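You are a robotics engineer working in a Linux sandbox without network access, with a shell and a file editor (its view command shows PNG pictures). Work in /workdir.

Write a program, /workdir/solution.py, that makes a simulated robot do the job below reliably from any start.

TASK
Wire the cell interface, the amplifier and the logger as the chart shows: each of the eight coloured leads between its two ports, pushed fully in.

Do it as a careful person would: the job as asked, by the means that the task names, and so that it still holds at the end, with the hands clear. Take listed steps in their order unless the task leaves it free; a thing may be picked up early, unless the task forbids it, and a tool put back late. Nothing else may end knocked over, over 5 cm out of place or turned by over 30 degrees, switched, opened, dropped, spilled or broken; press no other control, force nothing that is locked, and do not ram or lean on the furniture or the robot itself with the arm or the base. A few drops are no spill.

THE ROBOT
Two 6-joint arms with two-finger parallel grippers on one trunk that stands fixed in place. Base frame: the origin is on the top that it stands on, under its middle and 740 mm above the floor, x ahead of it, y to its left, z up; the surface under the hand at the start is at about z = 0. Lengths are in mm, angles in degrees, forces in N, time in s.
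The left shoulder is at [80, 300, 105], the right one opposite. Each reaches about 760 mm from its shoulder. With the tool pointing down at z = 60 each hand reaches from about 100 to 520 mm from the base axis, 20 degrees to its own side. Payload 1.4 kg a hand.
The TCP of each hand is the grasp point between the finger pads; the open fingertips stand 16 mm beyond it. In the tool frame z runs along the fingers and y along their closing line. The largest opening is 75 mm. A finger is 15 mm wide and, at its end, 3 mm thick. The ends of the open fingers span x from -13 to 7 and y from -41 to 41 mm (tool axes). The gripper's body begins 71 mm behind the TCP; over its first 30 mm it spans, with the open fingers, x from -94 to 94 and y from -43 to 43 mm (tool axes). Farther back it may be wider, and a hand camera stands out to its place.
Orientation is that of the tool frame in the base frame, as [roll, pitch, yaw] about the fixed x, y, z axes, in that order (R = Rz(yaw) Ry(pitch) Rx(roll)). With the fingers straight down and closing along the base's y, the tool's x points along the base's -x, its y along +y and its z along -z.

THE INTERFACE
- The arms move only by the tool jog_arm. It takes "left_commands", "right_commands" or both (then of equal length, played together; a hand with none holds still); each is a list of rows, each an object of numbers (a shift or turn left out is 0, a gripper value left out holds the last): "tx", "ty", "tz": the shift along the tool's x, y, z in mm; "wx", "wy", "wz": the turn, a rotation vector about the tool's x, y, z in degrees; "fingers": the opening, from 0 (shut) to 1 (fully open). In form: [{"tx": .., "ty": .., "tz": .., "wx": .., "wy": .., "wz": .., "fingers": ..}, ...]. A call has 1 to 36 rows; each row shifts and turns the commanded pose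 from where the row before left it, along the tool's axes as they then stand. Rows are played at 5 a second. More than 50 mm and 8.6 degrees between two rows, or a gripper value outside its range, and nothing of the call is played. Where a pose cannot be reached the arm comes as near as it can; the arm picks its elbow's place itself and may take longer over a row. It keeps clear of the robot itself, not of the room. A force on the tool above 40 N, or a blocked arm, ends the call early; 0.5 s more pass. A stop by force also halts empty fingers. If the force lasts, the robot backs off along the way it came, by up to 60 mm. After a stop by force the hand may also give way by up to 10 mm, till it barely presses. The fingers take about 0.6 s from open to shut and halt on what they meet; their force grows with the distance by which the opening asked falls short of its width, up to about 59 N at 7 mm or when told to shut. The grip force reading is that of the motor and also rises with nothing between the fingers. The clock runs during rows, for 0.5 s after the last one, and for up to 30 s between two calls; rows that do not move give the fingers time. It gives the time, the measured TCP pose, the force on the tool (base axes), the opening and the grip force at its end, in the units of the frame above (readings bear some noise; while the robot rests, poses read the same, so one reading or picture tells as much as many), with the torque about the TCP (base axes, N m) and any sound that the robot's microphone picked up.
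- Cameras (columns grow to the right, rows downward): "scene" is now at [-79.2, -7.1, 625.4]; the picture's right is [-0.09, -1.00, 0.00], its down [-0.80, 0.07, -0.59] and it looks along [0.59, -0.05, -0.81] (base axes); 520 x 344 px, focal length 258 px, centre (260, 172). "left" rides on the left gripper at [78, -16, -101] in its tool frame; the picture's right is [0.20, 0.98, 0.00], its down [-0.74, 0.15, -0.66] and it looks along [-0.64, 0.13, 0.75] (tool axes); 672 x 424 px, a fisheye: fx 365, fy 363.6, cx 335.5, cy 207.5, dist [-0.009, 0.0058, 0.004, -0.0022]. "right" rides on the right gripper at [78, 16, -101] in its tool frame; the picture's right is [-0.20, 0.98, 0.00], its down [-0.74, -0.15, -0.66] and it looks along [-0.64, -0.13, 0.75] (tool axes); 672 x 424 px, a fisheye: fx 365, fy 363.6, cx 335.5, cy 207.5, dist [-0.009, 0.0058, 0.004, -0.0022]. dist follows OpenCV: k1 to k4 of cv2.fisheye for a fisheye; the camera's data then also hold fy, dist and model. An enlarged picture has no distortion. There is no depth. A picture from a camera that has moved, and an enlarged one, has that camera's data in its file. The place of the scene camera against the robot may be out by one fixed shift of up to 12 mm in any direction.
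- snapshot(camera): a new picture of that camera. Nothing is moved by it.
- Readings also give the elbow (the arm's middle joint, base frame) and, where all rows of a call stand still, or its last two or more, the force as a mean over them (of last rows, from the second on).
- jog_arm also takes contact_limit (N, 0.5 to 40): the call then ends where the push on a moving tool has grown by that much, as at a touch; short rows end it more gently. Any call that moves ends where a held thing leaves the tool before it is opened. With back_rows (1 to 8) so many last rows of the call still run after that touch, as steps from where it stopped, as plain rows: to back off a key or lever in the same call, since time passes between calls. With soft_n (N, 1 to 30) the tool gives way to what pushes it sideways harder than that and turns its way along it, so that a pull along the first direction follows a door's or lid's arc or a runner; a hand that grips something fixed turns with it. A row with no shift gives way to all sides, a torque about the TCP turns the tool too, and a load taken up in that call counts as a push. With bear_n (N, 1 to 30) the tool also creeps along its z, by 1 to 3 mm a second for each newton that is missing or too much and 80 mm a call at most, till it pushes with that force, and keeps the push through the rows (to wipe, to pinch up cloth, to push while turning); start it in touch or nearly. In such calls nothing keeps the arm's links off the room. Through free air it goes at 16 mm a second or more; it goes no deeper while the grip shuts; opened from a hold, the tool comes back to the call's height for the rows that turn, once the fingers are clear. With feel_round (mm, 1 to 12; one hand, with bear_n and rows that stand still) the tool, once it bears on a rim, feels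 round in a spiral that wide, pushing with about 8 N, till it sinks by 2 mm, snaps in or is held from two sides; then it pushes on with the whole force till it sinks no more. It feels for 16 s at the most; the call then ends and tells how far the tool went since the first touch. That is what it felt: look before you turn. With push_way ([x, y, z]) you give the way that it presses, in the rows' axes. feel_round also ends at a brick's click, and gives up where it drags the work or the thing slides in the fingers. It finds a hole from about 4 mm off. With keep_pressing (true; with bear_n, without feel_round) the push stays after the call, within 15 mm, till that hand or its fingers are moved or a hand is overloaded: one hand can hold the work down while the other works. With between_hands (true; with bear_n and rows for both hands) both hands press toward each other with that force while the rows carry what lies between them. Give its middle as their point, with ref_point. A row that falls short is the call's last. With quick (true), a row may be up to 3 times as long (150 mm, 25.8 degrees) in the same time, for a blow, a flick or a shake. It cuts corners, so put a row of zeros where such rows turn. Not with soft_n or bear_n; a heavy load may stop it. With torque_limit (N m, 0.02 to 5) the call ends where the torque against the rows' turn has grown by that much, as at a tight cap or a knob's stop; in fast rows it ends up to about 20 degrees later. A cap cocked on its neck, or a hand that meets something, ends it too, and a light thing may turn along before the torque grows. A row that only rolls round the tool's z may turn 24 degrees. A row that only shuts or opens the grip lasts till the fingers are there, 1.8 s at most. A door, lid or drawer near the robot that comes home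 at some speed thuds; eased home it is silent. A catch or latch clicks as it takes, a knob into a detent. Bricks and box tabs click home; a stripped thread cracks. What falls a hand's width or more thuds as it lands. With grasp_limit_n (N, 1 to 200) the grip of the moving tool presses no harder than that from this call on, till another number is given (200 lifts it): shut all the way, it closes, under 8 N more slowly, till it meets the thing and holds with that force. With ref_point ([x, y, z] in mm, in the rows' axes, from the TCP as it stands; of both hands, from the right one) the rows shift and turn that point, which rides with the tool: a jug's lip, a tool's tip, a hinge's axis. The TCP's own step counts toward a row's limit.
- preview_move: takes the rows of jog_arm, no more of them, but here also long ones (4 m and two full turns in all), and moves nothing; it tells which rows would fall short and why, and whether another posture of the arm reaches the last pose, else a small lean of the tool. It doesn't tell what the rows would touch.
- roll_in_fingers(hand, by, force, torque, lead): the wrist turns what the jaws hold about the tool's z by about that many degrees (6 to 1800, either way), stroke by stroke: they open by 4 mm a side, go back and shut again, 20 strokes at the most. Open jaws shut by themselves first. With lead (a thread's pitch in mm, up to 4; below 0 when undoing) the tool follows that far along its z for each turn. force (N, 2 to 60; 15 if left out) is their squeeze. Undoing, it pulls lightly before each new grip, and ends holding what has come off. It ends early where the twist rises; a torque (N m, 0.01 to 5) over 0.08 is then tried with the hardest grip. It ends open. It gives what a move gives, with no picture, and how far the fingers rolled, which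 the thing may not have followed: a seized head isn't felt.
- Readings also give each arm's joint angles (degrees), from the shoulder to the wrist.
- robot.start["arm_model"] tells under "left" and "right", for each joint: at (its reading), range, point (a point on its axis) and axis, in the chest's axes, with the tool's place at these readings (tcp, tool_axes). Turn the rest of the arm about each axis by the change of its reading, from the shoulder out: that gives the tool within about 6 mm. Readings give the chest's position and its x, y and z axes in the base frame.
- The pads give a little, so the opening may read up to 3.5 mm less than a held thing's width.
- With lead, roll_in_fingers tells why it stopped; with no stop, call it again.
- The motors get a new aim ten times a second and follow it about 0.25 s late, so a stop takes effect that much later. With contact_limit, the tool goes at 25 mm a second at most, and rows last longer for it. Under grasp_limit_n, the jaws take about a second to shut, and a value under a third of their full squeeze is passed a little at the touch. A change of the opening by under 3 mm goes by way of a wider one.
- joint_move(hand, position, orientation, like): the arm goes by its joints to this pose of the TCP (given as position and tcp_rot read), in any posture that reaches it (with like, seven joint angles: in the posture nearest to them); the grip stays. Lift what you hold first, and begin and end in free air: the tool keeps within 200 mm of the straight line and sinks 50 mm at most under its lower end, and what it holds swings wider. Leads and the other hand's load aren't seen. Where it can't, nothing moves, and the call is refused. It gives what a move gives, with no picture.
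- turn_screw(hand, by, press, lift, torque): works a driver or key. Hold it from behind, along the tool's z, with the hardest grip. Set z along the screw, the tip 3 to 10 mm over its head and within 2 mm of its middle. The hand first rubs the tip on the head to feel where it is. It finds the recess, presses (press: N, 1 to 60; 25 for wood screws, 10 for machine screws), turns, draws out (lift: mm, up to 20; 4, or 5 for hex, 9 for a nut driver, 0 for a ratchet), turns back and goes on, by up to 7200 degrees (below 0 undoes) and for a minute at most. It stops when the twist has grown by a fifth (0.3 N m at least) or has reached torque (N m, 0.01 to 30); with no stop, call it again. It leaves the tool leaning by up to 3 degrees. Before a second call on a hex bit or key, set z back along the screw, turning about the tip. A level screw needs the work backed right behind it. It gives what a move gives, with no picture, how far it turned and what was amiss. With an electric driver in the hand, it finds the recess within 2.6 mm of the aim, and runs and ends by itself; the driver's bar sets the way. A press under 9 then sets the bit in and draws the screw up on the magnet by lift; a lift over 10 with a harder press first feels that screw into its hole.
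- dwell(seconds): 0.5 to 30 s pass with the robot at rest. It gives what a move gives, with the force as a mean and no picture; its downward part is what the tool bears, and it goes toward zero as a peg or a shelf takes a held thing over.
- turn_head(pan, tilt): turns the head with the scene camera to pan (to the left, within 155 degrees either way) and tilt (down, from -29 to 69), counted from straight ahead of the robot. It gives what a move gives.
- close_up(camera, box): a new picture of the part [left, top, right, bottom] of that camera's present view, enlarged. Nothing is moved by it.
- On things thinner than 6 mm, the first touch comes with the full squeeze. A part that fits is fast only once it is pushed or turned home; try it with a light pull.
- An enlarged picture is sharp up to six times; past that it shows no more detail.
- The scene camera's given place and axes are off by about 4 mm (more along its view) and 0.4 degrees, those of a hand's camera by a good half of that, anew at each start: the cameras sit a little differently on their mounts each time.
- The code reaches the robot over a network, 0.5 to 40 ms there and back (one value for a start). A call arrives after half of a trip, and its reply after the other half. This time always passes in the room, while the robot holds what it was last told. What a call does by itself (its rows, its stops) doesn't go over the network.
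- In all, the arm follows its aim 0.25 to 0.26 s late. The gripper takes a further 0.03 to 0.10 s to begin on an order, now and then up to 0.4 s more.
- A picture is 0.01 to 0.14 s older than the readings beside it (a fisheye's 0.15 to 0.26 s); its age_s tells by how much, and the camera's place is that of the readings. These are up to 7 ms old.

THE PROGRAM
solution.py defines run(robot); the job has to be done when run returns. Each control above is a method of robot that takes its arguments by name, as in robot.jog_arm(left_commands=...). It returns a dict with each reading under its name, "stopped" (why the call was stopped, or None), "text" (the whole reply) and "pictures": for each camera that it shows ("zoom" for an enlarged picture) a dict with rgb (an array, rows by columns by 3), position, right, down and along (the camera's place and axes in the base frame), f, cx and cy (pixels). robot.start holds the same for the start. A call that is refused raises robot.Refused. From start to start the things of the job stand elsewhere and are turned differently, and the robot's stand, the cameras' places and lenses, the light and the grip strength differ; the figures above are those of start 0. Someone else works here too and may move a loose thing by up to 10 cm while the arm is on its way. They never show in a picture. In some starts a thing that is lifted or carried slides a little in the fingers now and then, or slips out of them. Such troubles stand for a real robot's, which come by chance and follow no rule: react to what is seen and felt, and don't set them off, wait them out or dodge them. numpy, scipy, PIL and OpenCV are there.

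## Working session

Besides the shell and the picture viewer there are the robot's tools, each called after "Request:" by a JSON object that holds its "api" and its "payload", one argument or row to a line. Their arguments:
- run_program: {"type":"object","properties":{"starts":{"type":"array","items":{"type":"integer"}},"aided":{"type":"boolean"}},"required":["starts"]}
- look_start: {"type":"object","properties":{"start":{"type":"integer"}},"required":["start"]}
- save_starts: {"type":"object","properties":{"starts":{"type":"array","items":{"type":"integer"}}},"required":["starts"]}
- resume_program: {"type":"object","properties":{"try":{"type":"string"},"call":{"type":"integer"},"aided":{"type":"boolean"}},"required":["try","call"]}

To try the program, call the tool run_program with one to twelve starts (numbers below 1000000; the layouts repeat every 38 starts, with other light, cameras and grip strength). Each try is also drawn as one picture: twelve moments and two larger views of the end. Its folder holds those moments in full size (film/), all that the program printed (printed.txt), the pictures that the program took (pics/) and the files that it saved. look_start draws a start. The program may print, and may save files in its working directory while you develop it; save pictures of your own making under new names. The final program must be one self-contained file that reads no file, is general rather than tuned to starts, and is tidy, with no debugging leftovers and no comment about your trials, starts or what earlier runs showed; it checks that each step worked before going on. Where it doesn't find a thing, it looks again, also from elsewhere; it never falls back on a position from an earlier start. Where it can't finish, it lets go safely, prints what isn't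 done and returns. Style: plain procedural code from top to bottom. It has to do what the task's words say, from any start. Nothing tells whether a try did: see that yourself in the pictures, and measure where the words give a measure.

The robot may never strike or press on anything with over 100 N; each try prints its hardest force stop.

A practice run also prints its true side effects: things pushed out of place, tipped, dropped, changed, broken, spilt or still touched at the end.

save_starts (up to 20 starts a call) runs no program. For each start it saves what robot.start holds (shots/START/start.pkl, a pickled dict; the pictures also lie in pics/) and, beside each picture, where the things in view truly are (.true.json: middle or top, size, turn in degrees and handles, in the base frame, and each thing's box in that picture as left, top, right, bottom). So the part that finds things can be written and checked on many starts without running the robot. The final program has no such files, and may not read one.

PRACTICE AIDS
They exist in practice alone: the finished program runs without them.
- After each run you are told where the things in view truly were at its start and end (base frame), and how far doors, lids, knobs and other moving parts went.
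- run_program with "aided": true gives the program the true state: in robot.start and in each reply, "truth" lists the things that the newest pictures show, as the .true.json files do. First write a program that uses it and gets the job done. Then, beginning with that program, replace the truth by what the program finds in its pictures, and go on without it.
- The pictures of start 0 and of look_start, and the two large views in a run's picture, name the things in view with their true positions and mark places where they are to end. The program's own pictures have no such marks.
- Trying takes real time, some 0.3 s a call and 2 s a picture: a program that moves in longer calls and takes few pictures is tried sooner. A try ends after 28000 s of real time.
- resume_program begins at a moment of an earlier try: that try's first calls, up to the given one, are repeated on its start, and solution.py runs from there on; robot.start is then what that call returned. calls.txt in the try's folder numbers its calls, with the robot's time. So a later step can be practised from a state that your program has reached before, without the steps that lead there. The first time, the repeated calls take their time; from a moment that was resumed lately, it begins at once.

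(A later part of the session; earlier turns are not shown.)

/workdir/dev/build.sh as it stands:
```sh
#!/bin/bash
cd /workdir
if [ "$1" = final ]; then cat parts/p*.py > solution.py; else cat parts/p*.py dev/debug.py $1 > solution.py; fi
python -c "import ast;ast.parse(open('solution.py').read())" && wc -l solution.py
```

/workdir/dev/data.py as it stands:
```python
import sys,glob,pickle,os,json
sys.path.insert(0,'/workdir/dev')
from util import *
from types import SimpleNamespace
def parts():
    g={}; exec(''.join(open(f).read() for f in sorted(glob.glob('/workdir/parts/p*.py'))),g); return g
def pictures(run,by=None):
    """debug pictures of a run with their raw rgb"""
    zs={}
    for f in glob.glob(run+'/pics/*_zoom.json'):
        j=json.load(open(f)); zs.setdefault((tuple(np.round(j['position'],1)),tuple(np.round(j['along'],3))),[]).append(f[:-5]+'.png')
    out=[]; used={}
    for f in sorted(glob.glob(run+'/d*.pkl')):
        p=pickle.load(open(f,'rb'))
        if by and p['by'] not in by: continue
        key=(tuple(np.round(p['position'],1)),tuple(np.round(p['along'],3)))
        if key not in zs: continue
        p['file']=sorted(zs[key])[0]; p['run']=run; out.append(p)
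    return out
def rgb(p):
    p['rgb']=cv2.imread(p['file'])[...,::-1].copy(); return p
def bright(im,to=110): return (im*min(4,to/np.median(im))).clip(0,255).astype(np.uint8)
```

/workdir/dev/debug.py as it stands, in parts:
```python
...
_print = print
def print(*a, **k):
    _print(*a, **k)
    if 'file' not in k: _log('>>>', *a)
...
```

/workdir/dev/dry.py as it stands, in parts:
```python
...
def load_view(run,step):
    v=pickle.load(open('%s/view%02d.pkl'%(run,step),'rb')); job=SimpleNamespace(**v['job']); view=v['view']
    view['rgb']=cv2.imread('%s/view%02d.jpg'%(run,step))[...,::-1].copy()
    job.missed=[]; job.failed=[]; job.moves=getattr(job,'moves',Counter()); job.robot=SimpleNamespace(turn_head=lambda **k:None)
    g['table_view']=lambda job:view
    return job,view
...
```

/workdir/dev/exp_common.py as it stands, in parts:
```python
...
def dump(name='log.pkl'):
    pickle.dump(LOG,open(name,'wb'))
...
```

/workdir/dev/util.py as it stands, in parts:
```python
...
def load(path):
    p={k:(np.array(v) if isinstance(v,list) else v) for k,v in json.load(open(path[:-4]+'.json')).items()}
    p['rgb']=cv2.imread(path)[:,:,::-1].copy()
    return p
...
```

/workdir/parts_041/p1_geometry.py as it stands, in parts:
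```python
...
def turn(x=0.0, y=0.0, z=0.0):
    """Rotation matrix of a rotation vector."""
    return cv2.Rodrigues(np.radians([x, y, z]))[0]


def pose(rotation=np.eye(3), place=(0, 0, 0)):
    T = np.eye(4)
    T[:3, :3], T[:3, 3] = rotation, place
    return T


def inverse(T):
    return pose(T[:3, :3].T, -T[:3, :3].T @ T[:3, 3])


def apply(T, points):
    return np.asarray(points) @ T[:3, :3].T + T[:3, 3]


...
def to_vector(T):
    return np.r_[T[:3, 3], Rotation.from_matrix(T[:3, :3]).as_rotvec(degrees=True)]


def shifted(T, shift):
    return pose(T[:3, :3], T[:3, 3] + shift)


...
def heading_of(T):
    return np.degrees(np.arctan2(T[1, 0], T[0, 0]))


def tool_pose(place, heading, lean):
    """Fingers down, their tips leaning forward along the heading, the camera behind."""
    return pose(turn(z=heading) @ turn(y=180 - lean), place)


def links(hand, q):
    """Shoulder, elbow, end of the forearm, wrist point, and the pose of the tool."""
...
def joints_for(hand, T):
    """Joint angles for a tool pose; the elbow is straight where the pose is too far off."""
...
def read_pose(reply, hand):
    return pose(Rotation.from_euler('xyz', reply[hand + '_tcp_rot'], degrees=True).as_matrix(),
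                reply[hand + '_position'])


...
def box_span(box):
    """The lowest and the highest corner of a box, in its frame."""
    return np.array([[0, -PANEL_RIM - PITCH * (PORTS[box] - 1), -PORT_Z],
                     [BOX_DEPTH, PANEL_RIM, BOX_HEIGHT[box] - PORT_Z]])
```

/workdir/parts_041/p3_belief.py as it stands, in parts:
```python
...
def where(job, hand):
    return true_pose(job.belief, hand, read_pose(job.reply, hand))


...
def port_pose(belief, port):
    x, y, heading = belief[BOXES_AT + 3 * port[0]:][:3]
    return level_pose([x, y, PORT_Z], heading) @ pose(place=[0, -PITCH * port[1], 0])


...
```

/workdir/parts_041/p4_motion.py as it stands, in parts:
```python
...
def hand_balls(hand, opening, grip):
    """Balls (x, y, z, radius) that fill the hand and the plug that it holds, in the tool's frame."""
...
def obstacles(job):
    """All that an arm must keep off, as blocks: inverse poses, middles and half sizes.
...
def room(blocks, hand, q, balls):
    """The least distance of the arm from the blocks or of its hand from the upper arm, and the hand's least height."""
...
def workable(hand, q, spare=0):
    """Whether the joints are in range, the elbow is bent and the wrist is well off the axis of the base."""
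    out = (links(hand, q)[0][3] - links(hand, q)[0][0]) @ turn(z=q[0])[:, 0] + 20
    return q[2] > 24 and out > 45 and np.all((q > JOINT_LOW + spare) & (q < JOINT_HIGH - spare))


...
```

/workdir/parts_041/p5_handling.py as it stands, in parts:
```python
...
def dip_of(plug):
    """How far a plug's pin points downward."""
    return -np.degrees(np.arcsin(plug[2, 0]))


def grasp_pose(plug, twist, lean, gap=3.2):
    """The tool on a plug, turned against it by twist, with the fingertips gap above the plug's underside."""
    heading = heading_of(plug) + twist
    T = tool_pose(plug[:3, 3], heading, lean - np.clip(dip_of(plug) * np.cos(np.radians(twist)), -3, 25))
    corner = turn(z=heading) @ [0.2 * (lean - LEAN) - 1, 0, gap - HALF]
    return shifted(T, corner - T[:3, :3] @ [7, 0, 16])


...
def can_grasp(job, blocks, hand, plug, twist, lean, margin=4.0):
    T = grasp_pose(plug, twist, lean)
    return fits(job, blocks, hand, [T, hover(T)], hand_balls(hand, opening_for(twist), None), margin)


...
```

View /workdir/tmp/a.jpg

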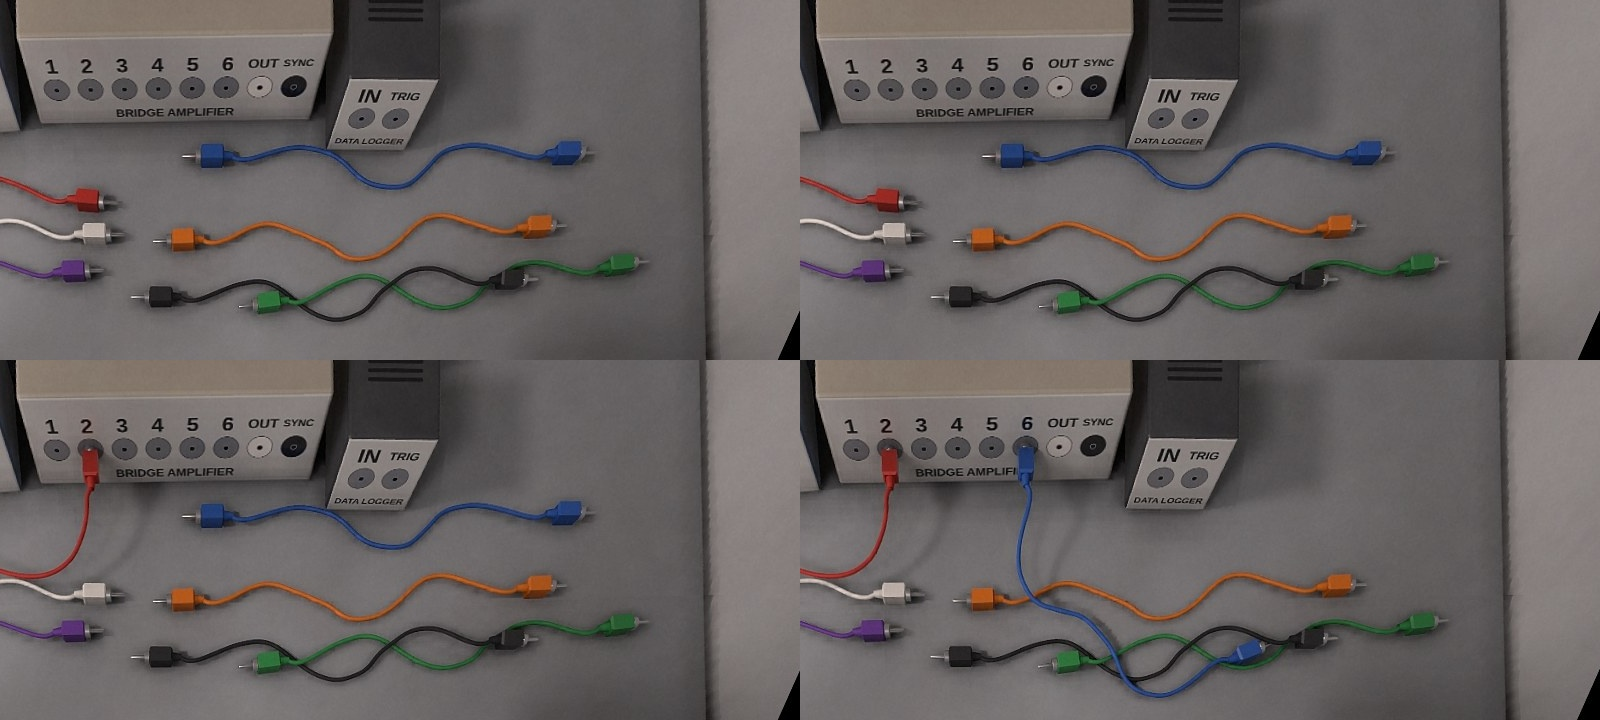

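```bash
cd /workdir && cat > tmp/c35.py <<'E'
import sys; sys.path.insert(0,'/workdir/dev')
from dry import *
job,view=load_view('runs/041_start35',2)
p=pickle.load(open('runs/041_start35/d0012.pkl','rb')); plug=p['plug']; print(plug[:3,3],heading_of(plug),dip_of(plug))
blocks=obstacles(job)
for twist in (0,7,-7,14,-14,24): print(twist,can_grasp(job,blocks,'right',plug,twist,42,1.5))
T=grasp_pose(plug,0,42); balls=hand_balls('right',25,None)
for dz in (0,22,37,60,72):
    P=shifted(T,[0,0,dz]); c=apply(P,balls[:,:3]); L=apply(inverse(port_pose(job.belief,(2,0))),c); sp=box_span(2)
    b=abs(L-sp.mean(0))-(sp[1]-sp[0])/2; d=np.linalg.norm(np.maximum(b,0),axis=1)-balls[:,3]
    i=d.argsort()[:3]; print(dz,[(balls[k].round().tolist(),d[k].round(1),c[k].round().tolist()) for k in i])
    q=joints_for('right',P); print(q.round(),links('right',q)[0].round().tolist(),room(blocks,'right',q,balls))
P=T@pose(place=[-23.3,-3.3,-28.8]); print(P[:3,3]-T[:3,3])
corner=apply(port_pose(job.belief,(2,0)),[[0,-57,43],[125,-57,43],[0,25,43]]); print(corner, apply(inverse(P),corner))
E
python tmp/c35.py; python -c "
import json;d=json.load(open('start0/pics/000_right.json'));print(d)"; ls; ls shots | head -50
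```

```text
[ 368.95 -380.04    6.14] -89.36902995787526 0.5992633989330656
0 True
7 True
-7 True
14 True
-14 True
24 True
0 [([78.0, 16.0, -101.0, 18.0], np.float64(2.7), [384.0, -248.0, 43.0]), ([45.0, 8.0, -112.0, 10.0], np.float64(28.3), [376.0, -266.0, 73.0]), ([15.0, 0.0, -118.0, 10.0], np.float64(48.8), [368.0, -284.0, 98.0])]
[  1.  14. 117.  49.  41.  90.] [[80.0, -300.0, 105.0], [143.0, -299.0, 361.0], [368.0, -297.0, 247.0], [368.0, -297.0, 173.0]] (np.float64(2.661590773172918), np.float64(3.166864901853131))
22 [([78.0, 16.0, -101.0, 18.0], np.float64(2.7), [384.0, -248.0, 65.0]), ([45.0, 8.0, -112.0, 10.0], np.float64(29.9), [376.0, -266.0, 95.0]), ([15.0, 0.0, -118.0, 10.0], np.float64(57.3), [368.0, -284.0, 120.0])]
[  1.  12. 114.  54.  41.  90.] [[80.0, -300.0, 105.0], [134.0, -299.0, 363.0], [368.0, -297.0, 269.0], [368.0, -297.0, 195.0]] (np.float64(2.661590773172918), np.float64(25.166864901853017))
37 [([78.0, 16.0, -101.0, 18.0], np.float64(2.7), [384.0, -248.0, 80.0]), ([45.0, 8.0, -112.0, 10.0], np.float64(36.4), [376.0, -266.0, 110.0]), ([15.0, 0.0, -118.0, 10.0], np.float64(66.3), [368.0, -284.0, 135.0])]
[  1.  11. 112.  58.  41.  90.] [[80.0, -300.0, 105.0], [129.0, -299.0, 364.0], [368.0, -297.0, 284.0], [368.0, -297.0, 210.0]] (np.float64(2.661590773172918), np.float64(40.16686490185302))
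60 [([78.0, 16.0, -101.0, 18.0], np.float64(10.2), [384.0, -248.0, 103.0]), ([45.0, 8.0, -112.0, 10.0], np.float64(52.4), [376.0, -266.0, 133.0]), ([15.0, 0.0, -118.0, 10.0], np.float64(83.2), [368.0, -284.0, 158.0])]
[  1.   9. 108.  63.  41.  90.] [[80.0, -300.0, 105.0], [123.0, -299.0, 366.0], [368.0, -297.0, 307.0], [368.0, -297.0, 233.0]] (np.float64(10.17281875680256), np.float64(63.16686490185302))
72 [([78.0, 16.0, -101.0, 18.0], np.float64(19.4), [384.0, -248.0, 115.0]), ([45.0, 8.0, -112.0, 10.0], np.float64(62.2), [376.0, -266.0, 145.0]), ([15.0, 0.0, -118.0, 10.0], np.float64(92.9), [368.0, -284.0, 170.0])]
[  1.   9. 106.  66.  41.  90.] [[80.0, -300.0, 105.0], [120.0, -299.0, 366.0], [368.0, -297.0, 319.0], [368.0, -297.0, 245.0]] (np.float64(19.381282451577434), np.float64(75.16686490185296))
[-3.32  1.53 37.01]
[[ 373.36 -227.53   84.  ]
 [ 498.36 -228.2    84.  ]
 [ 373.8  -145.53   84.  ]] [[  89.91    9.39 -116.61]
 [  88.37  134.37 -115.26]
 [ 151.41   10.73 -170.83]]
{'position': [319.8, -282.4, 231.0], 'right': [0.2035, 0.9791, 0.0029], 'down': [0.7367, -0.155, 0.6582], 'along': [0.645, -0.1318, -0.7528], 'f': 365.0, 'cx': 335.5, 'cy': 207.5, 'fy': 363.6, 'dist': [-0.009, 0.0058, 0.004, -0.0022], 'model': 'fisheye', 'age_s': 0.181}
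data
dev
parts
parts_017
parts_022
parts_036
parts_041
parts_pre033
pics
runs
shots
solution.py
start0
tmp
0
1
10
11
12
13
14
15
16
17
18
19
2
20
21
22
23
24
25
26
27
28
29
3
30
31
32
33
34
35
36
37
4
5
6
7
8
9
```

```bash
cd /workdir && cat > tmp/exp_guard.py <<'E'


def run(robot):
    import pickle
    start = robot.start; out = []
    hand = 'right'; A0 = read_pose(start, hand)
    for lean, z in ((42, 20), (42, 54), (42, 90), (22, 20), (4, 20), (4, 84)):
        for az in (0, 50, 90, -50):
            for rel in (0, 30, -30, 60, -60, 90, -90):
                if (z > 20 or az == -50) and abs(rel) in (30, 90): continue
                poses = [tool_pose([60, -300, z] + r * turn(z=az)[:, 0], az + rel, lean) for r in np.arange(330, 55, -8)]
                poses = [T for T in poses if workable(hand, joints_for(hand, T))]
                if len(poses) < 3: continue
                rows = [dict(zip(('tx', 'ty', 'tz', 'wx', 'wy', 'wz'), to_vector(inverse(A) @ B).tolist())) for A, B in zip([A0] + poses, poses)]
                rows[0]['fingers'] = 0.35
                try: r = robot.preview_move(right_commands=rows)
                except robot.Refused as e: r = {'text': 'REFUSED %s' % e}
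                out.append((lean, z, az, rel, poses, r['text']))
    pickle.dump(out, open('guard.pkl', 'wb'))
    _print(len(out)); _print(out[0][-1]); _print(out[3][-1])
E
dev/build.sh tmp/exp_guard.py
```

```text
1829 solution.py
```

Request:
{"api": "run_program", "payload": {
  "starts": [0]
}}

```text
start 0: the program ran to its end; ended at 2 s after 108 calls; force stops 0; side effects: none; picture: runs/042_start0/film.png
truly, at the start (base frame, mm): yellow lead middle [206.0, 156.0, 3.0]; yellow plug middle [223.0, 339.0, 7.0], turned -78.0 degrees; yellow plug middle [185.0, -25.0, 7.0], turned -112.0 degrees; purple lead middle [151.0, 73.0, 3.0]; purple plug middle [172.0, 256.0, 7.0], turned 147.0 degrees; purple plug middle [141.0, -110.0, 7.0], turned -177.0 degrees; white lead middle [290.0, 229.0, 3.0]; white plug middle [293.0, 412.0, 7.0], turned -70.0 degrees; white plug middle [286.0, 47.0, 7.0], turned -106.0 degrees; red lead middle [341.0, 196.0, 3.0]; red plug middle [351.0, 378.0, 7.0], turned -76.0 degrees; red plug middle [329.0, 14.0, 7.0], turned -113.0 degrees; green lead middle [174.0, -290.0, 3.0]; green plug middle [184.0, -107.0, 7.0], turned -72.0 degrees; green plug middle [163.0, -471.0, 7.0], turned -109.0 degrees; black lead middle [306.0, -171.0, 6.0]
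truly, at the end (base frame, mm): yellow lead middle [206.0, 156.0, 3.0]; yellow plug middle [223.0, 339.0, 7.0], turned -78.0 degrees; yellow plug middle [185.0, -25.0, 7.0], turned -112.0 degrees; purple lead middle [151.0, 73.0, 3.0]; purple plug middle [172.0, 256.0, 7.0], turned 147.0 degrees; purple plug middle [141.0, -110.0, 7.0], turned -177.0 degrees; white lead middle [290.0, 229.0, 3.0]; white plug middle [293.0, 412.0, 7.0], turned -70.0 degrees; white plug middle [286.0, 47.0, 7.0], turned -106.0 degrees; red lead middle [341.0, 196.0, 3.0]; red plug middle [351.0, 378.0, 7.0], turned -76.0 degrees; red plug middle [329.0, 14.0, 7.0], turned -113.0 degrees; green lead middle [174.0, -290.0, 3.0]; green plug middle [184.0, -107.0, 7.0], turned -72.0 degrees; green plug middle [163.0, -471.0, 7.0], turned -109.0 degrees; black lead middle [306.0, -171.0, 6.0]
108
right hand would fall short: row 19, 20, 21, 22, 23, 24, 25, 26 (row 19: the arm would meet the robot's body; short by 7.0 mm and 0.0 degrees; no clear posture reaches the last pose from here)
right hand would fall short: row 27, 28, 29 (row 27: the arm would meet the robot's body; short by 7.0 mm and 0.0 degrees; no clear posture reaches the last pose from here; it does with the tool turned by [11.0, 19.0, 20.0] degrees about the base axes)
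```

```bash
cd /workdir && cat > tmp/guard.py <<'E'
import sys,re; sys.path.insert(0,'/workdir/dev')
from dry import *
out=pickle.load(open('runs/042_start0/guard.pkl','rb'))
job,view=load_view('runs/041_start35',2); job.seated={}; job.belief[:42]=0; job.belief[42::3]=1500; job.wall=-1500
blocks=obstacles(job); balls=hand_balls('right',26,None)
def parts_of(T):
    q=joints_for('right',T); pts,_=links('right',q); c=apply(T,balls[:,:3])
    own=np.linalg.norm(c[:,None]-np.linspace(pts[0],pts[1],12),axis=2).min(1)-balls[:,3]
    b=abs(c-blocks[1][-1])-blocks[2][-1]; base=np.linalg.norm(np.maximum(b,0),axis=1)+np.minimum(b.max(1),0)-balls[:,3]
    cyl=np.hypot(c[:,0]-60,c[:,1]+300)-balls[:,3]
    return 'own %.0f@%s base %.0f@%s room %.0f q1 %.0f'%(own.min(),balls[own.argmin(),:3].astype(int).tolist(),base.min(),balls[base.argmin(),:3].astype(int).tolist(),room(blocks,'right',q,balls)[0],q[1])
if __name__=='__main__':
  for lean,z,az,rel,poses,text in out:
    m=re.search(r'\(row (\d+): (.*?); short by ([\d.]+)',text)
    r=lambda T:np.hypot(T[0,3]-60,T[1,3]+300)
    if not m: print(lean,z,az,rel,'free to r %.0f'%r(poses[-1]),parts_of(poses[-1])); continue
    k=int(m[1])-1; T=shifted(poses[k],float(m[3])*turn(z=az)[:,0])
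    print(lean,z,az,rel,'row',k,'r %.0f'%r(T),m[2][14:34],m[3],parts_of(T))
E
python tmp/guard.py
```

```text
42 20 0 0 row 18 r 193 meet the robot's bod 7.0 own 62@[78, 16, -101] base -13@[78, 16, -101] room -13 q1 -50
42 20 0 30 row 20 r 180 meet the robot's bod 10.0 own 69@[78, 16, -101] base -17@[78, 16, -101] room -17 q1 -44
42 20 0 -30 row 21 r 170 meet the robot's bod 8.0 own 70@[-44, 0, -165] base 5@[-44, 0, -165] room -1 q1 -48
42 20 0 60 row 26 r 129 meet the robot's bod 7.0 own 50@[1, 37, -95] base -4@[1, 37, -95] room -11 q1 -31
42 20 0 -60 row 26 r 131 meet the robot's bod 9.0 own 52@[1, -37, -95] base -2@[1, -37, -95] room -7 q1 -31
42 20 0 90 free to r 242 own 173@[-88, 37, -95] base 136@[-88, 37, -77] room 85 q1 7
42 20 0 -90 free to r 242 own 173@[-88, -37, -95] base 136@[-88, -37, -77] room 85 q1 7
42 20 50 0 row 12 r 243 meet the robot's bod 9.0 own 99@[78, 16, -101] base 28@[78, 16, -101] room 0 q1 -31
42 20 50 30 row 22 r 164 meet the robot's bod 10.0 own 60@[45, 8, -112] base -12@[78, 16, -101] room -12 q1 -50
42 20 50 -30 row 16 r 209 meet the robot's bod 7.0 own 102@[-44, 0, -165] base 41@[-44, 0, -165] room 9 q1 -35
42 20 50 60 row 25 r 140 meet the robot's bod 10.0 own 59@[1, 37, -95] base 2@[-21, 37, -77] room 2 q1 -30
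42 20 50 -60 row 23 r 151 meet the robot's bod 5.0 own 69@[1, -37, -95] base 23@[-43, -37, -77] room 13 q1 -28
42 20 50 90 free to r 242 own 173@[-88, 37, -95] base 117@[-65, 37, -95] room 85 q1 7
42 20 50 -90 free to r 242 own 173@[-88, -37, -95] base 117@[-88, -37, -77] room 68 q1 7
42 20 90 0 row 0 r 388 meet the robot's bod 58.0 own 233@[78, 16, -101] base 190@[78, 16, -101] room -28 q1 6
42 20 90 30 row 0 r 385 meet the robot's bod 55.0 own 242@[78, 16, -101] base 196@[78, 16, -101] room -3 q1 9
42 20 90 -30 row 0 r 397 meet the robot's bod 67.0 own 251@[-44, 0, -165] base 225@[78, 16, -101] room -62 q1 11
42 20 90 60 row 0 r 377 meet the robot's bod 47.0 own 248@[-44, 0, -165] base 231@[78, 16, -101] room -2 q1 17
42 20 90 -60 row 0 r 375 meet the robot's bod 45.0 own 248@[-44, 0, -165] base 241@[-44, 0, -165] room -72 q1 17
42 20 90 90 row 0 r 614  end (1 is at the sh 284.0 own 297@[-65, 37, -95] base 516@[-88, 37, -77] room -29 q1 77
42 20 90 -90 row 0 r 459 meet the robot's bod 129.0 own 217@[-44, 0, -165] base 361@[-88, -37, -77] room -67 q1 51
42 20 -50 0 row 18 r 194 meet the robot's bod 8.0 own 62@[78, 16, -101] base -24@[78, 16, -101] room -24 q1 -50
42 20 -50 60 row 24 r 149 meet the robot's bod 11.0 own 67@[1, 37, -95] base 21@[-43, 37, -77] room -3 q1 -28
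42 20 -50 -60 row 25 r 137 meet the robot's bod 7.0 own 57@[1, -37, -95] base -1@[-21, -37, -77] room -1 q1 -30
42 54 0 0 row 15 r 217 meet the robot's bod 7.0 own 60@[78, 16, -101] base 11@[78, 16, -101] room 5 q1 -43
42 54 0 60 row 24 r 145 meet the robot's bod 7.0 own 65@[1, 37, -95] base 12@[1, 37, -95] room 10 q1 -32
42 54 0 -60 row 24 r 144 meet the robot's bod 6.0 own 64@[1, -37, -95] base 11@[1, -37, -95] room 9 q1 -32
42 54 50 0 row 15 r 217 meet the robot's bod 7.0 own 60@[78, 16, -101] base 8@[78, 16, -101] room 5 q1 -43
42 54 50 60 row 24 r 145 meet the robot's bod 7.0 own 65@[1, 37, -95] base 6@[-21, 37, -95] room 6 q1 -32
42 54 50 -60 row 24 r 143 meet the robot's bod 5.0 own 63@[1, -37, -95] base 16@[-43, -37, -77] room 8 q1 -32
42 54 90 0 row 0 r 377 meet the robot's bod 47.0 own 216@[78, 16, -101] base 179@[78, 16, -101] room -28 q1 0
42 54 90 60 row 0 r 364 meet the robot's bod 34.0 own 243@[-44, 0, -165] base 219@[78, 16, -101] room -8 q1 12
42 54 90 -60 row 0 r 356 meet the robot's bod 26.0 own 239@[-44, 0, -165] base 228@[-44, 0, -165] room -84 q1 10
42 54 -50 0 row 15 r 218 meet the robot's bod 8.0 own 61@[78, 16, -101] base -6@[78, 16, -101] room -6 q1 -43
42 54 -50 60 row 24 r 144 meet the robot's bod 6.0 own 64@[1, 37, -95] base 17@[-43, 37, -77] room 9 q1 -32
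42 54 -50 -60 row 24 r 142 meet the robot's bod 4.0 own 62@[1, -37, -95] base 4@[-21, -37, -95] room 4 q1 -32
42 90 0 0 row 15 r 219 meet the robot's bod 9.0 own 58@[78, 16, -101] base 13@[78, 16, -101] room 3 q1 -43
42 90 0 60 row 25 r 133 meet the robot's bod 3.0 own 66@[1, 37, -77] base 6@[1, 37, -77] room 6 q1 -34
42 90 0 -60 free to r 130 own 64@[1, -37, -77] base 3@[1, -37, -77] room 3 q1 -35
42 90 50 0 row 15 r 219 meet the robot's bod 9.0 own 58@[78, 16, -101] base 10@[78, 16, -101] room 3 q1 -43
42 90 50 60 free to r 130 own 64@[1, 37, -77] base -2@[1, 37, -77] room -2 q1 -35
42 90 50 -60 free to r 130 own 64@[1, -37, -77] base 11@[1, -37, -77] room 9 q1 -35
42 90 90 0 row 0 r 353 meet the robot's bod 23.0 own 190@[78, 16, -101] base 155@[78, 16, -101] room -28 q1 -8
42 90 90 60 row 0 r 345 meet the robot's bod 15.0 own 236@[-44, 0, -165] base 200@[78, 16, -101] room -19 q1 6
42 90 90 -60 row 0 r 351 meet the robot's bod 21.0 own 238@[-44, 0, -165] base 226@[1, -37, -95] room -81 q1 7
42 90 -50 0 row 15 r 220 meet the robot's bod 10.0 own 59@[78, 16, -101] base -4@[78, 16, -101] room -4 q1 -43
42 90 -50 60 row 25 r 133 meet the robot's bod 3.0 own 66@[1, 37, -77] base 14@[1, 37, -77] room 11 q1 -34
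42 90 -50 -60 free to r 130 own 64@[1, -37, -77] base -2@[1, -37, -77] room -2 q1 -35
22 20 0 0 row 17 r 201 meet the robot's bod 7.0 own 57@[78, 16, -101] base 11@[78, 16, -101] room 2 q1 -23
22 20 0 30 row 20 r 178 meet the robot's bod 8.0 own 53@[78, 16, -101] base -5@[78, 16, -101] room -5 q1 -28
22 20 0 -30 row 27 r 119 meet the robot's bod 5.0 own 45@[1, -37, -95] base -15@[45, 8, -112] room -15 q1 -47
22 20 0 60 row 26 r 130 meet the robot's bod 8.0 own 54@[1, 37, -95] base 11@[1, 37, -95] room -1 q1 -36
22 20 0 -60 row 25 r 134 meet the robot's bod 4.0 own 58@[1, -37, -95] base 15@[1, -37, -95] room 3 q1 -35
22 20 0 90 row 26 r 132 meet the robot's bod 10.0 own 69@[-21, 37, -77] base 26@[-88, 37, -77] room 14 q1 -28
22 20 0 -90 row 26 r 131 meet the robot's bod 9.0 own 68@[-21, -37, -77] base 25@[-88, -37, -77] room 13 q1 -28
22 20 50 0 row 17 r 202 meet the robot's bod 8.0 own 58@[78, 16, -101] base 9@[78, 16, -101] room 3 q1 -23
22 20 50 30 row 20 r 178 meet the robot's bod 8.0 own 53@[78, 16, -101] base -0@[78, 16, -101] room -2 q1 -28
22 20 50 -30 row 27 r 118 meet the robot's bod 4.0 own 44@[1, -37, -95] base -15@[1, -37, -95] room -15 q1 -47
22 20 50 60 row 24 r 144 meet the robot's bod 6.0 own 68@[1, 37, -95] base 5@[1, 37, -95] room 5 q1 -32
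22 20 50 -60 row 25 r 134 meet the robot's bod 4.0 own 58@[1, -37, -95] base 8@[-21, -37, -95] room 3 q1 -35
22 20 50 90 row 24 r 146 meet the robot's bod 8.0 own 83@[-21, 37, -77] base 21@[-21, 37, -95] room 19 q1 -24
22 20 50 -90 row 23 r 150 meet the robot's bod 4.0 own 87@[-21, -37, -77] base 25@[-43, -37, -77] room 22 q1 -23
22 20 90 0 row 0 r 389 meet the robot's bod 59.0 own 234@[78, 16, -101] base 207@[78, 16, -101] room -28 q1 19
22 20 90 30 row 0 r 388 meet the robot's bod 58.0 own 241@[78, 16, -101] base 213@[78, 16, -101] room -19 q1 20
22 20 90 -30 row 0 r 385 meet the robot's bod 55.0 own 257@[-44, 0, -165] base 226@[78, 16, -101] room -49 q1 19
22 20 90 60 row 0 r 388 meet the robot's bod 58.0 own 252@[-44, 0, -165] base 248@[78, 16, -101] room -15 q1 24
22 20 90 -60 row 0 r 381 meet the robot's bod 51.0 own 251@[-44, 0, -165] base 270@[1, -37, -95] room -44 q1 22
22 20 90 90 row 0 r 588  end (1 is at the sh 258.0 own 272@[-44, 0, -165] base 490@[-88, 37, -77] room -25 q1 74
22 20 90 -90 row 0 r 436 meet the robot's bod 106.0 own 232@[-44, 0, -165] base 338@[-88, -37, -77] room -45 q1 40
22 20 -50 0 row 17 r 201 meet the robot's bod 7.0 own 57@[78, 16, -101] base -8@[78, 16, -101] room -8 q1 -23
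22 20 -50 60 row 26 r 131 meet the robot's bod 9.0 own 55@[1, 37, -95] base 6@[-21, 37, -95] room -0 q1 -36
22 20 -50 -60 row 25 r 140 meet the robot's bod 10.0 own 64@[1, -37, -95] base 1@[1, -37, -95] room 1 q1 -33
4 20 0 0 row 20 r 173 meet the robot's bod 3.0 own 53@[78, 16, -101] base 8@[78, 16, -101] room -2 q1 -11
4 20 0 30 row 22 r 161 meet the robot's bod 7.0 own 50@[78, 16, -101] base -0@[78, 16, -101] room -5 q1 -15
4 20 0 -30 row 28 r 112 meet the robot's bod 6.0 own 47@[78, 16, -101] base -16@[78, 16, -101] room -16 q1 -28
4 20 0 60 row 27 r 121 meet the robot's bod 7.0 own 60@[1, 37, -95] base -6@[78, 16, -101] room -6 q1 -28
4 20 0 -60 row 27 r 122 meet the robot's bod 8.0 own 61@[1, -37, -95] base 17@[1, -37, -95] room 6 q1 -28
4 20 0 90 row 26 r 129 meet the robot's bod 7.0 own 67@[-21, 37, -77] base 23@[-43, 37, -77] room 12 q1 -30
4 20 0 -90 row 26 r 131 meet the robot's bod 9.0 own 69@[-21, -37, -77] base 25@[-43, -37, -77] room 14 q1 -29
4 20 50 0 row 20 r 173 meet the robot's bod 3.0 own 53@[78, 16, -101] base 6@[78, 16, -101] room -2 q1 -11
4 20 50 30 row 22 r 162 meet the robot's bod 8.0 own 51@[78, 16, -101] base -6@[78, 16, -101] room -6 q1 -15
4 20 50 -30 row 28 r 112 meet the robot's bod 6.0 own 47@[78, 16, -101] base -0@[78, 16, -101] room -8 q1 -28
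4 20 50 60 row 24 r 145 meet the robot's bod 7.0 own 80@[78, 16, -101] base 27@[78, 16, -101] room 22 q1 -21
4 20 50 -60 row 27 r 123 meet the robot's bod 9.0 own 62@[1, -37, -95] base -1@[1, -37, -95] room -1 q1 -28
4 20 50 90 row 23 r 153 meet the robot's bod 7.0 own 90@[1, 37, -77] base 28@[1, 37, -95] room 19 q1 -23
4 20 50 -90 row 25 r 138 meet the robot's bod 8.0 own 76@[-21, -37, -77] base 13@[-21, -37, -95] room 13 q1 -27
4 20 90 0 row 0 r 387 meet the robot's bod 57.0 own 209@[78, 16, -101] base 230@[78, 16, -101] room -28 q1 34
4 20 90 30 row 0 r 393 meet the robot's bod 63.0 own 217@[78, 16, -101] base 240@[78, 16, -101] room -40 q1 35
4 20 90 -30 row 0 r 375 meet the robot's bod 45.0 own 233@[78, 16, -101] base 238@[78, 16, -101] room -48 q1 31
4 20 90 60 row 0 r 419 meet the robot's bod 89.0 own 237@[-44, 0, -165] base 291@[78, 16, -101] room -50 q1 39
4 20 90 -60 row 0 r 381 meet the robot's bod 51.0 own 243@[-44, 0, -165] base 282@[78, 16, -101] room -9 q1 30
4 20 90 90 row 0 r 585  end (1 is at the sh 255.0 own 270@[-44, 0, -165] base 487@[-43, 37, -77] room -46 q1 74
4 20 90 -90 row 0 r 406 meet the robot's bod 76.0 own 239@[-44, 0, -165] base 308@[-65, -37, -77] room -7 q1 33
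4 20 -50 0 row 20 r 173 meet the robot's bod 3.0 own 53@[78, 16, -101] base -10@[78, 16, -101] room -10 q1 -11
4 20 -50 60 row 27 r 121 meet the robot's bod 7.0 own 60@[1, 37, -95] base -3@[1, 37, -95] room -3 q1 -28
4 20 -50 -60 row 25 r 140 meet the robot's bod 10.0 own 78@[1, -37, -95] base 26@[1, -37, -95] room 17 q1 -23
4 84 0 0 row 26 r 131 meet the robot's bod 9.0 own 40@[78, 16, -101] base 12@[78, 16, -101] room -14 q1 -25
4 84 0 60 row 28 r 114 meet the robot's bod 8.0 own 69@[-1, 21, -34] base 13@[1, 37, -77] room 13 q1 -33
4 84 0 -60 row 28 r 113 meet the robot's bod 7.0 own 68@[-1, -21, -34] base 13@[1, -37, -77] room 13 q1 -33
4 84 50 0 row 26 r 131 meet the robot's bod 9.0 own 40@[78, 16, -101] base 12@[78, 16, -101] room -14 q1 -25
4 84 50 60 row 28 r 114 meet the robot's bod 8.0 own 69@[-1, 21, -34] base 12@[1, 37, -77] room 12 q1 -33
4 84 50 -60 row 28 r 116 meet the robot's bod 10.0 own 71@[-1, -21, -34] base 2@[-5, -25, -56] room 2 q1 -32
4 84 90 0 row 0 r 351 meet the robot's bod 21.0 own 178@[78, 16, -101] base 196@[78, 16, -101] room -28 q1 24
4 84 90 60 row 0 r 387 meet the robot's bod 57.0 own 226@[-44, 0, -165] base 260@[78, 16, -101] room -49 q1 29
4 84 90 -60 row 0 r 367 meet the robot's bod 37.0 own 229@[-44, 0, -165] base 269@[78, 16, -101] room -20 q1 25
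4 84 -50 0 row 26 r 132 meet the robot's bod 10.0 own 41@[78, 16, -101] base 12@[78, 16, -101] room -14 q1 -25
4 84 -50 60 row 28 r 115 meet the robot's bod 9.0 own 70@[-1, 21, -34] base 1@[-5, 25, -56] room 1 q1 -32
4 84 -50 -60 row 28 r 115 meet the robot's bod 9.0 own 70@[-1, -21, -34] base 12@[1, -37, -77] room 12 q1 -32
```

```bash
cd /workdir && python - <<'E'
import glob,re,numpy as np
rows={}
for f in sorted(glob.glob('runs/0[234]*_start*/log.txt')):
    s=int(re.search(r'start(\d+)',f)[1])%38
    L=[l for l in open(f) if 'belief right' in l]
    if not L: continue
    m=re.search(r'boxes \[(.*?)\]',L[0])
    if m: rows[s]=np.array(m[1].split(),float)
for s in sorted(rows):
    b=rows[s].reshape(3,3); r=[]
    for box,n in enumerate((6,8,2)):
        for k in range(n):
            h=np.radians(b[box,2]); p=b[box,:2]+32*k*np.array([np.sin(h),-np.cos(h)])
            r.append((min(np.hypot(p[0]-60,p[1]-300),np.hypot(p[0]-60,p[1]+300)).round(),box,k))
    print(s,b.round().astype(int).tolist(),min(r))
print(sorted(set(range(38))-set(rows)))
E
```

```text
0 [[372, 242, 7], [407, 19, 1], [409, -266, 1]] (np.float64(317.0), 0, 0)
1 [[418, 234, 0], [418, 12, 0], [416, -273, 0]] (np.float64(356.0), 2, 1)
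2 [[406, 134, 0], [405, -88, 0], [404, -373, 0]] (np.float64(345.0), 1, 6)
3 [[370, 336, 6], [402, 108, -1], [398, -178, 0]] (np.float64(312.0), 0, 0)
4 [[402, 191, 0], [404, -31, 0], [406, -317, 0]] (np.float64(347.0), 2, 0)
5 [[408, 331, -1], [407, 109, 0], [405, -176, 0]] (np.float64(348.0), 0, 1)
6 [[388, 189, 4], [412, -37, 0], [411, -322, 0]] (np.float64(346.0), 0, 0)
7 [[416, 239, -1], [412, 16, 0], [411, -269, 0]] (np.float64(351.0), 2, 1)
8 [[386, 143, 3], [405, -82, 1], [386, -374, 5]] (np.float64(335.0), 2, 0)
9 [[403, 239, 1], [415, 13, 0], [413, -272, 0]] (np.float64(348.0), 0, 0)
10 [[356, 141, 1], [360, -81, 1], [351, -372, 2]] (np.float64(300.0), 2, 0)
11 [[389, 189, 2], [398, -39, -1], [394, -326, 0]] (np.float64(334.0), 2, 0)
12 [[396, 335, 0], [396, 113, 0], [396, -172, 0]] (np.float64(336.0), 0, 1)
13 [[422, 336, 0], [424, 115, 0], [423, -170, 0]] (np.float64(362.0), 0, 1)
14 [[411, 230, -1], [408, 9, -1], [388, -279, -5]] (np.float64(326.0), 2, 1)
15 [[378, 145, 7], [412, -83, 1], [399, -368, -15]] (np.float64(345.0), 2, 1)
16 [[390, 304, 1], [408, 73, 2], [415, -212, 2]] (np.float64(331.0), 0, 0)
17 [[379, 233, 5], [400, 9, 0], [382, -282, -1]] (np.float64(321.0), 2, 1)
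18 [[364, 136, 4], [396, -90, 0], [395, -376, 0]] (np.float64(336.0), 1, 6)
19 [[405, 239, 0], [406, 16, 0], [407, -269, 1]] (np.float64(348.0), 2, 1)
20 [[391, 235, 3], [412, 10, 0], [410, -276, 0]] (np.float64(337.0), 0, 0)
21 [[400, 237, -1], [414, 13, 0], [409, -280, -24]] (np.float64(337.0), 2, 1)
22 [[382, 132, 4], [400, -91, 0], [398, -377, 0]] (np.float64(338.0), 1, 7)
23 [[414, 236, -1], [410, 10, 0], [407, -276, 0]] (np.float64(347.0), 2, 1)
24 [[404, 188, 0], [404, -34, 0], [379, -320, -8]] (np.float64(319.0), 2, 1)
25 [[407, 232, -1], [404, 9, -1], [386, -278, 0]] (np.float64(326.0), 2, 0)
26 [[414, 131, -1], [412, -91, 0], [395, -383, -8]] (np.float64(345.0), 2, 0)
27 [[420, 229, -1], [416, 7, -1], [411, -278, -1]] (np.float64(351.0), 2, 1)
28 [[394, 287, 8], [421, 66, 0], [421, -220, 0]] (np.float64(334.0), 0, 0)
29 [[411, 227, -1], [405, 5, -1], [391, -283, -8]] (np.float64(326.0), 2, 1)
30 [[354, 186, 0], [352, -36, 0], [335, -328, 1]] (np.float64(276.0), 2, 0)
31 [[396, 338, 1], [399, 116, 1], [403, -169, 1]] (np.float64(336.0), 0, 1)
32 [[366, 182, 5], [400, -39, 0], [399, -325, 0]] (np.float64(328.0), 0, 0)
34 [[394, 194, 5], [408, -34, 0], [410, -320, 1]] (np.float64(351.0), 0, 0)
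35 [[378, 344, 4], [400, 117, 1], [374, -170, 0]] (np.float64(321.0), 0, 0)
36 [[418, 431, -1], [416, 209, 0], [411, -76, 0]] (np.float64(357.0), 0, 4)
[33, 37]
```

```bash
cd /workdir && cat > tmp/guard2.py <<'E'
import sys,re; sys.path.insert(0,'/workdir/tmp')
from guard import *
from scipy.optimize import differential_evolution
D=[]
for lean,z,az,rel,poses,text in out:
    m=re.search(r'\(row (\d+): (.*?); short by ([\d.]+)',text)
    if not m or az==90 or (az==50 and lean==42 and z==20 and rel in (0,-30)): continue
    T=shifted(poses[int(m[1])-1],float(m[3])*turn(z=az)[:,0]); D.append(((lean,z,az,rel),T,links('right',joints_for('right',T))[0]))
def model(p,show=False):
    rb,rs,ru,back,rc=p; res=[]
    B=balls.copy(); B[-1]=[*(np.array([78,16,-101])+back*np.array([.64,.13,-.75])),rc]
    for k,T,pts in D:
        c=apply(T,B[:,:3]); own=np.r_[[[60,-300,40]],np.linspace(pts[0],pts[1],7)]
        d=np.linalg.norm(c[:,None]-own,axis=2)-B[:,3:]-np.r_[rb,rs,[ru]*6]
        res.append(d.min())
        if show and k[2]==0: print(k,'%.0f'%d.min(),B[d.min(1).argmin(),:3].round(),d.min(0).argmin())
    return np.array(res)
f=lambda p:(lambda r:np.mean(np.where(r>0,3*r,-r)))(model([*p[:3],11.5,28]))
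r=differential_evolution(f,[(20,70),(40,90),(20,70)],maxiter=15,seed=0,popsize=8); print(r.x,r.fun)
res=model([*r.x,11.5,28],True); print(np.percentile(res,[0,10,50,90,100]))
for p in ([35,70,42],[35,66,42],[30,72,40]): print(p,np.percentile(model([*p,11.5,28]),[0,10,50,90,100]).round())
E
python tmp/guard2.py
```

```text
[45.54 67.69 36.83] 16.58303362603449
(42, 20, 0, 0) -23 [  85.   17. -110.] 1
(42, 20, 0, 30) -12 [  85.   17. -110.] 1
(42, 20, 0, -30) 2 [ -44.    0. -165.] 1
(42, 20, 0, 60) -18 [  1.  37. -95.] 1
(42, 20, 0, -60) -16 [  1. -37. -95.] 1
(42, 54, 0, 0) -28 [  85.   17. -110.] 1
(42, 54, 0, 60) -3 [  1.  37. -95.] 1
(42, 54, 0, -60) -4 [  1. -37. -95.] 1
(42, 90, 0, 0) -30 [  85.   17. -110.] 1
(42, 90, 0, 60) -1 [  1.  37. -77.] 1
(22, 20, 0, 0) -31 [  85.   17. -110.] 1
(22, 20, 0, 30) -31 [  85.   17. -110.] 1
(22, 20, 0, -30) -23 [  1. -37. -95.] 1
(22, 20, 0, 60) -14 [  1.  37. -95.] 1
(22, 20, 0, -60) -10 [  1. -37. -95.] 1
(22, 20, 0, 90) 1 [-21.  37. -77.] 1
(22, 20, 0, -90) 0 [-21. -37. -77.] 1
(4, 20, 0, 0) -30 [  85.   17. -110.] 1
(4, 20, 0, 30) -31 [  85.   17. -110.] 1
(4, 20, 0, -30) -26 [  85.   17. -110.] 1
(4, 20, 0, 60) -8 [  85.   17. -110.] 1
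(4, 20, 0, -60) -7 [  1. -37. -95.] 1
(4, 20, 0, 90) -1 [-21.  37. -77.] 1
(4, 20, 0, -90) 1 [-21. -37. -77.] 1
(4, 84, 0, 0) -10 [  85.   17. -110.] 1
(4, 84, 0, 60) 1 [ -1.  21. -34.] 1
(4, 84, 0, -60) 0 [ -1. -21. -34.] 1
[-31.46 -30.39  -8.78   2.61  22.67]
[35, 70, 42] [-34. -33. -11.   0.  20.]
[35, 66, 42] [-30. -29.  -7.   4.  24.]
[30, 72, 40] [-36. -35. -13.  -2.  18.]
```

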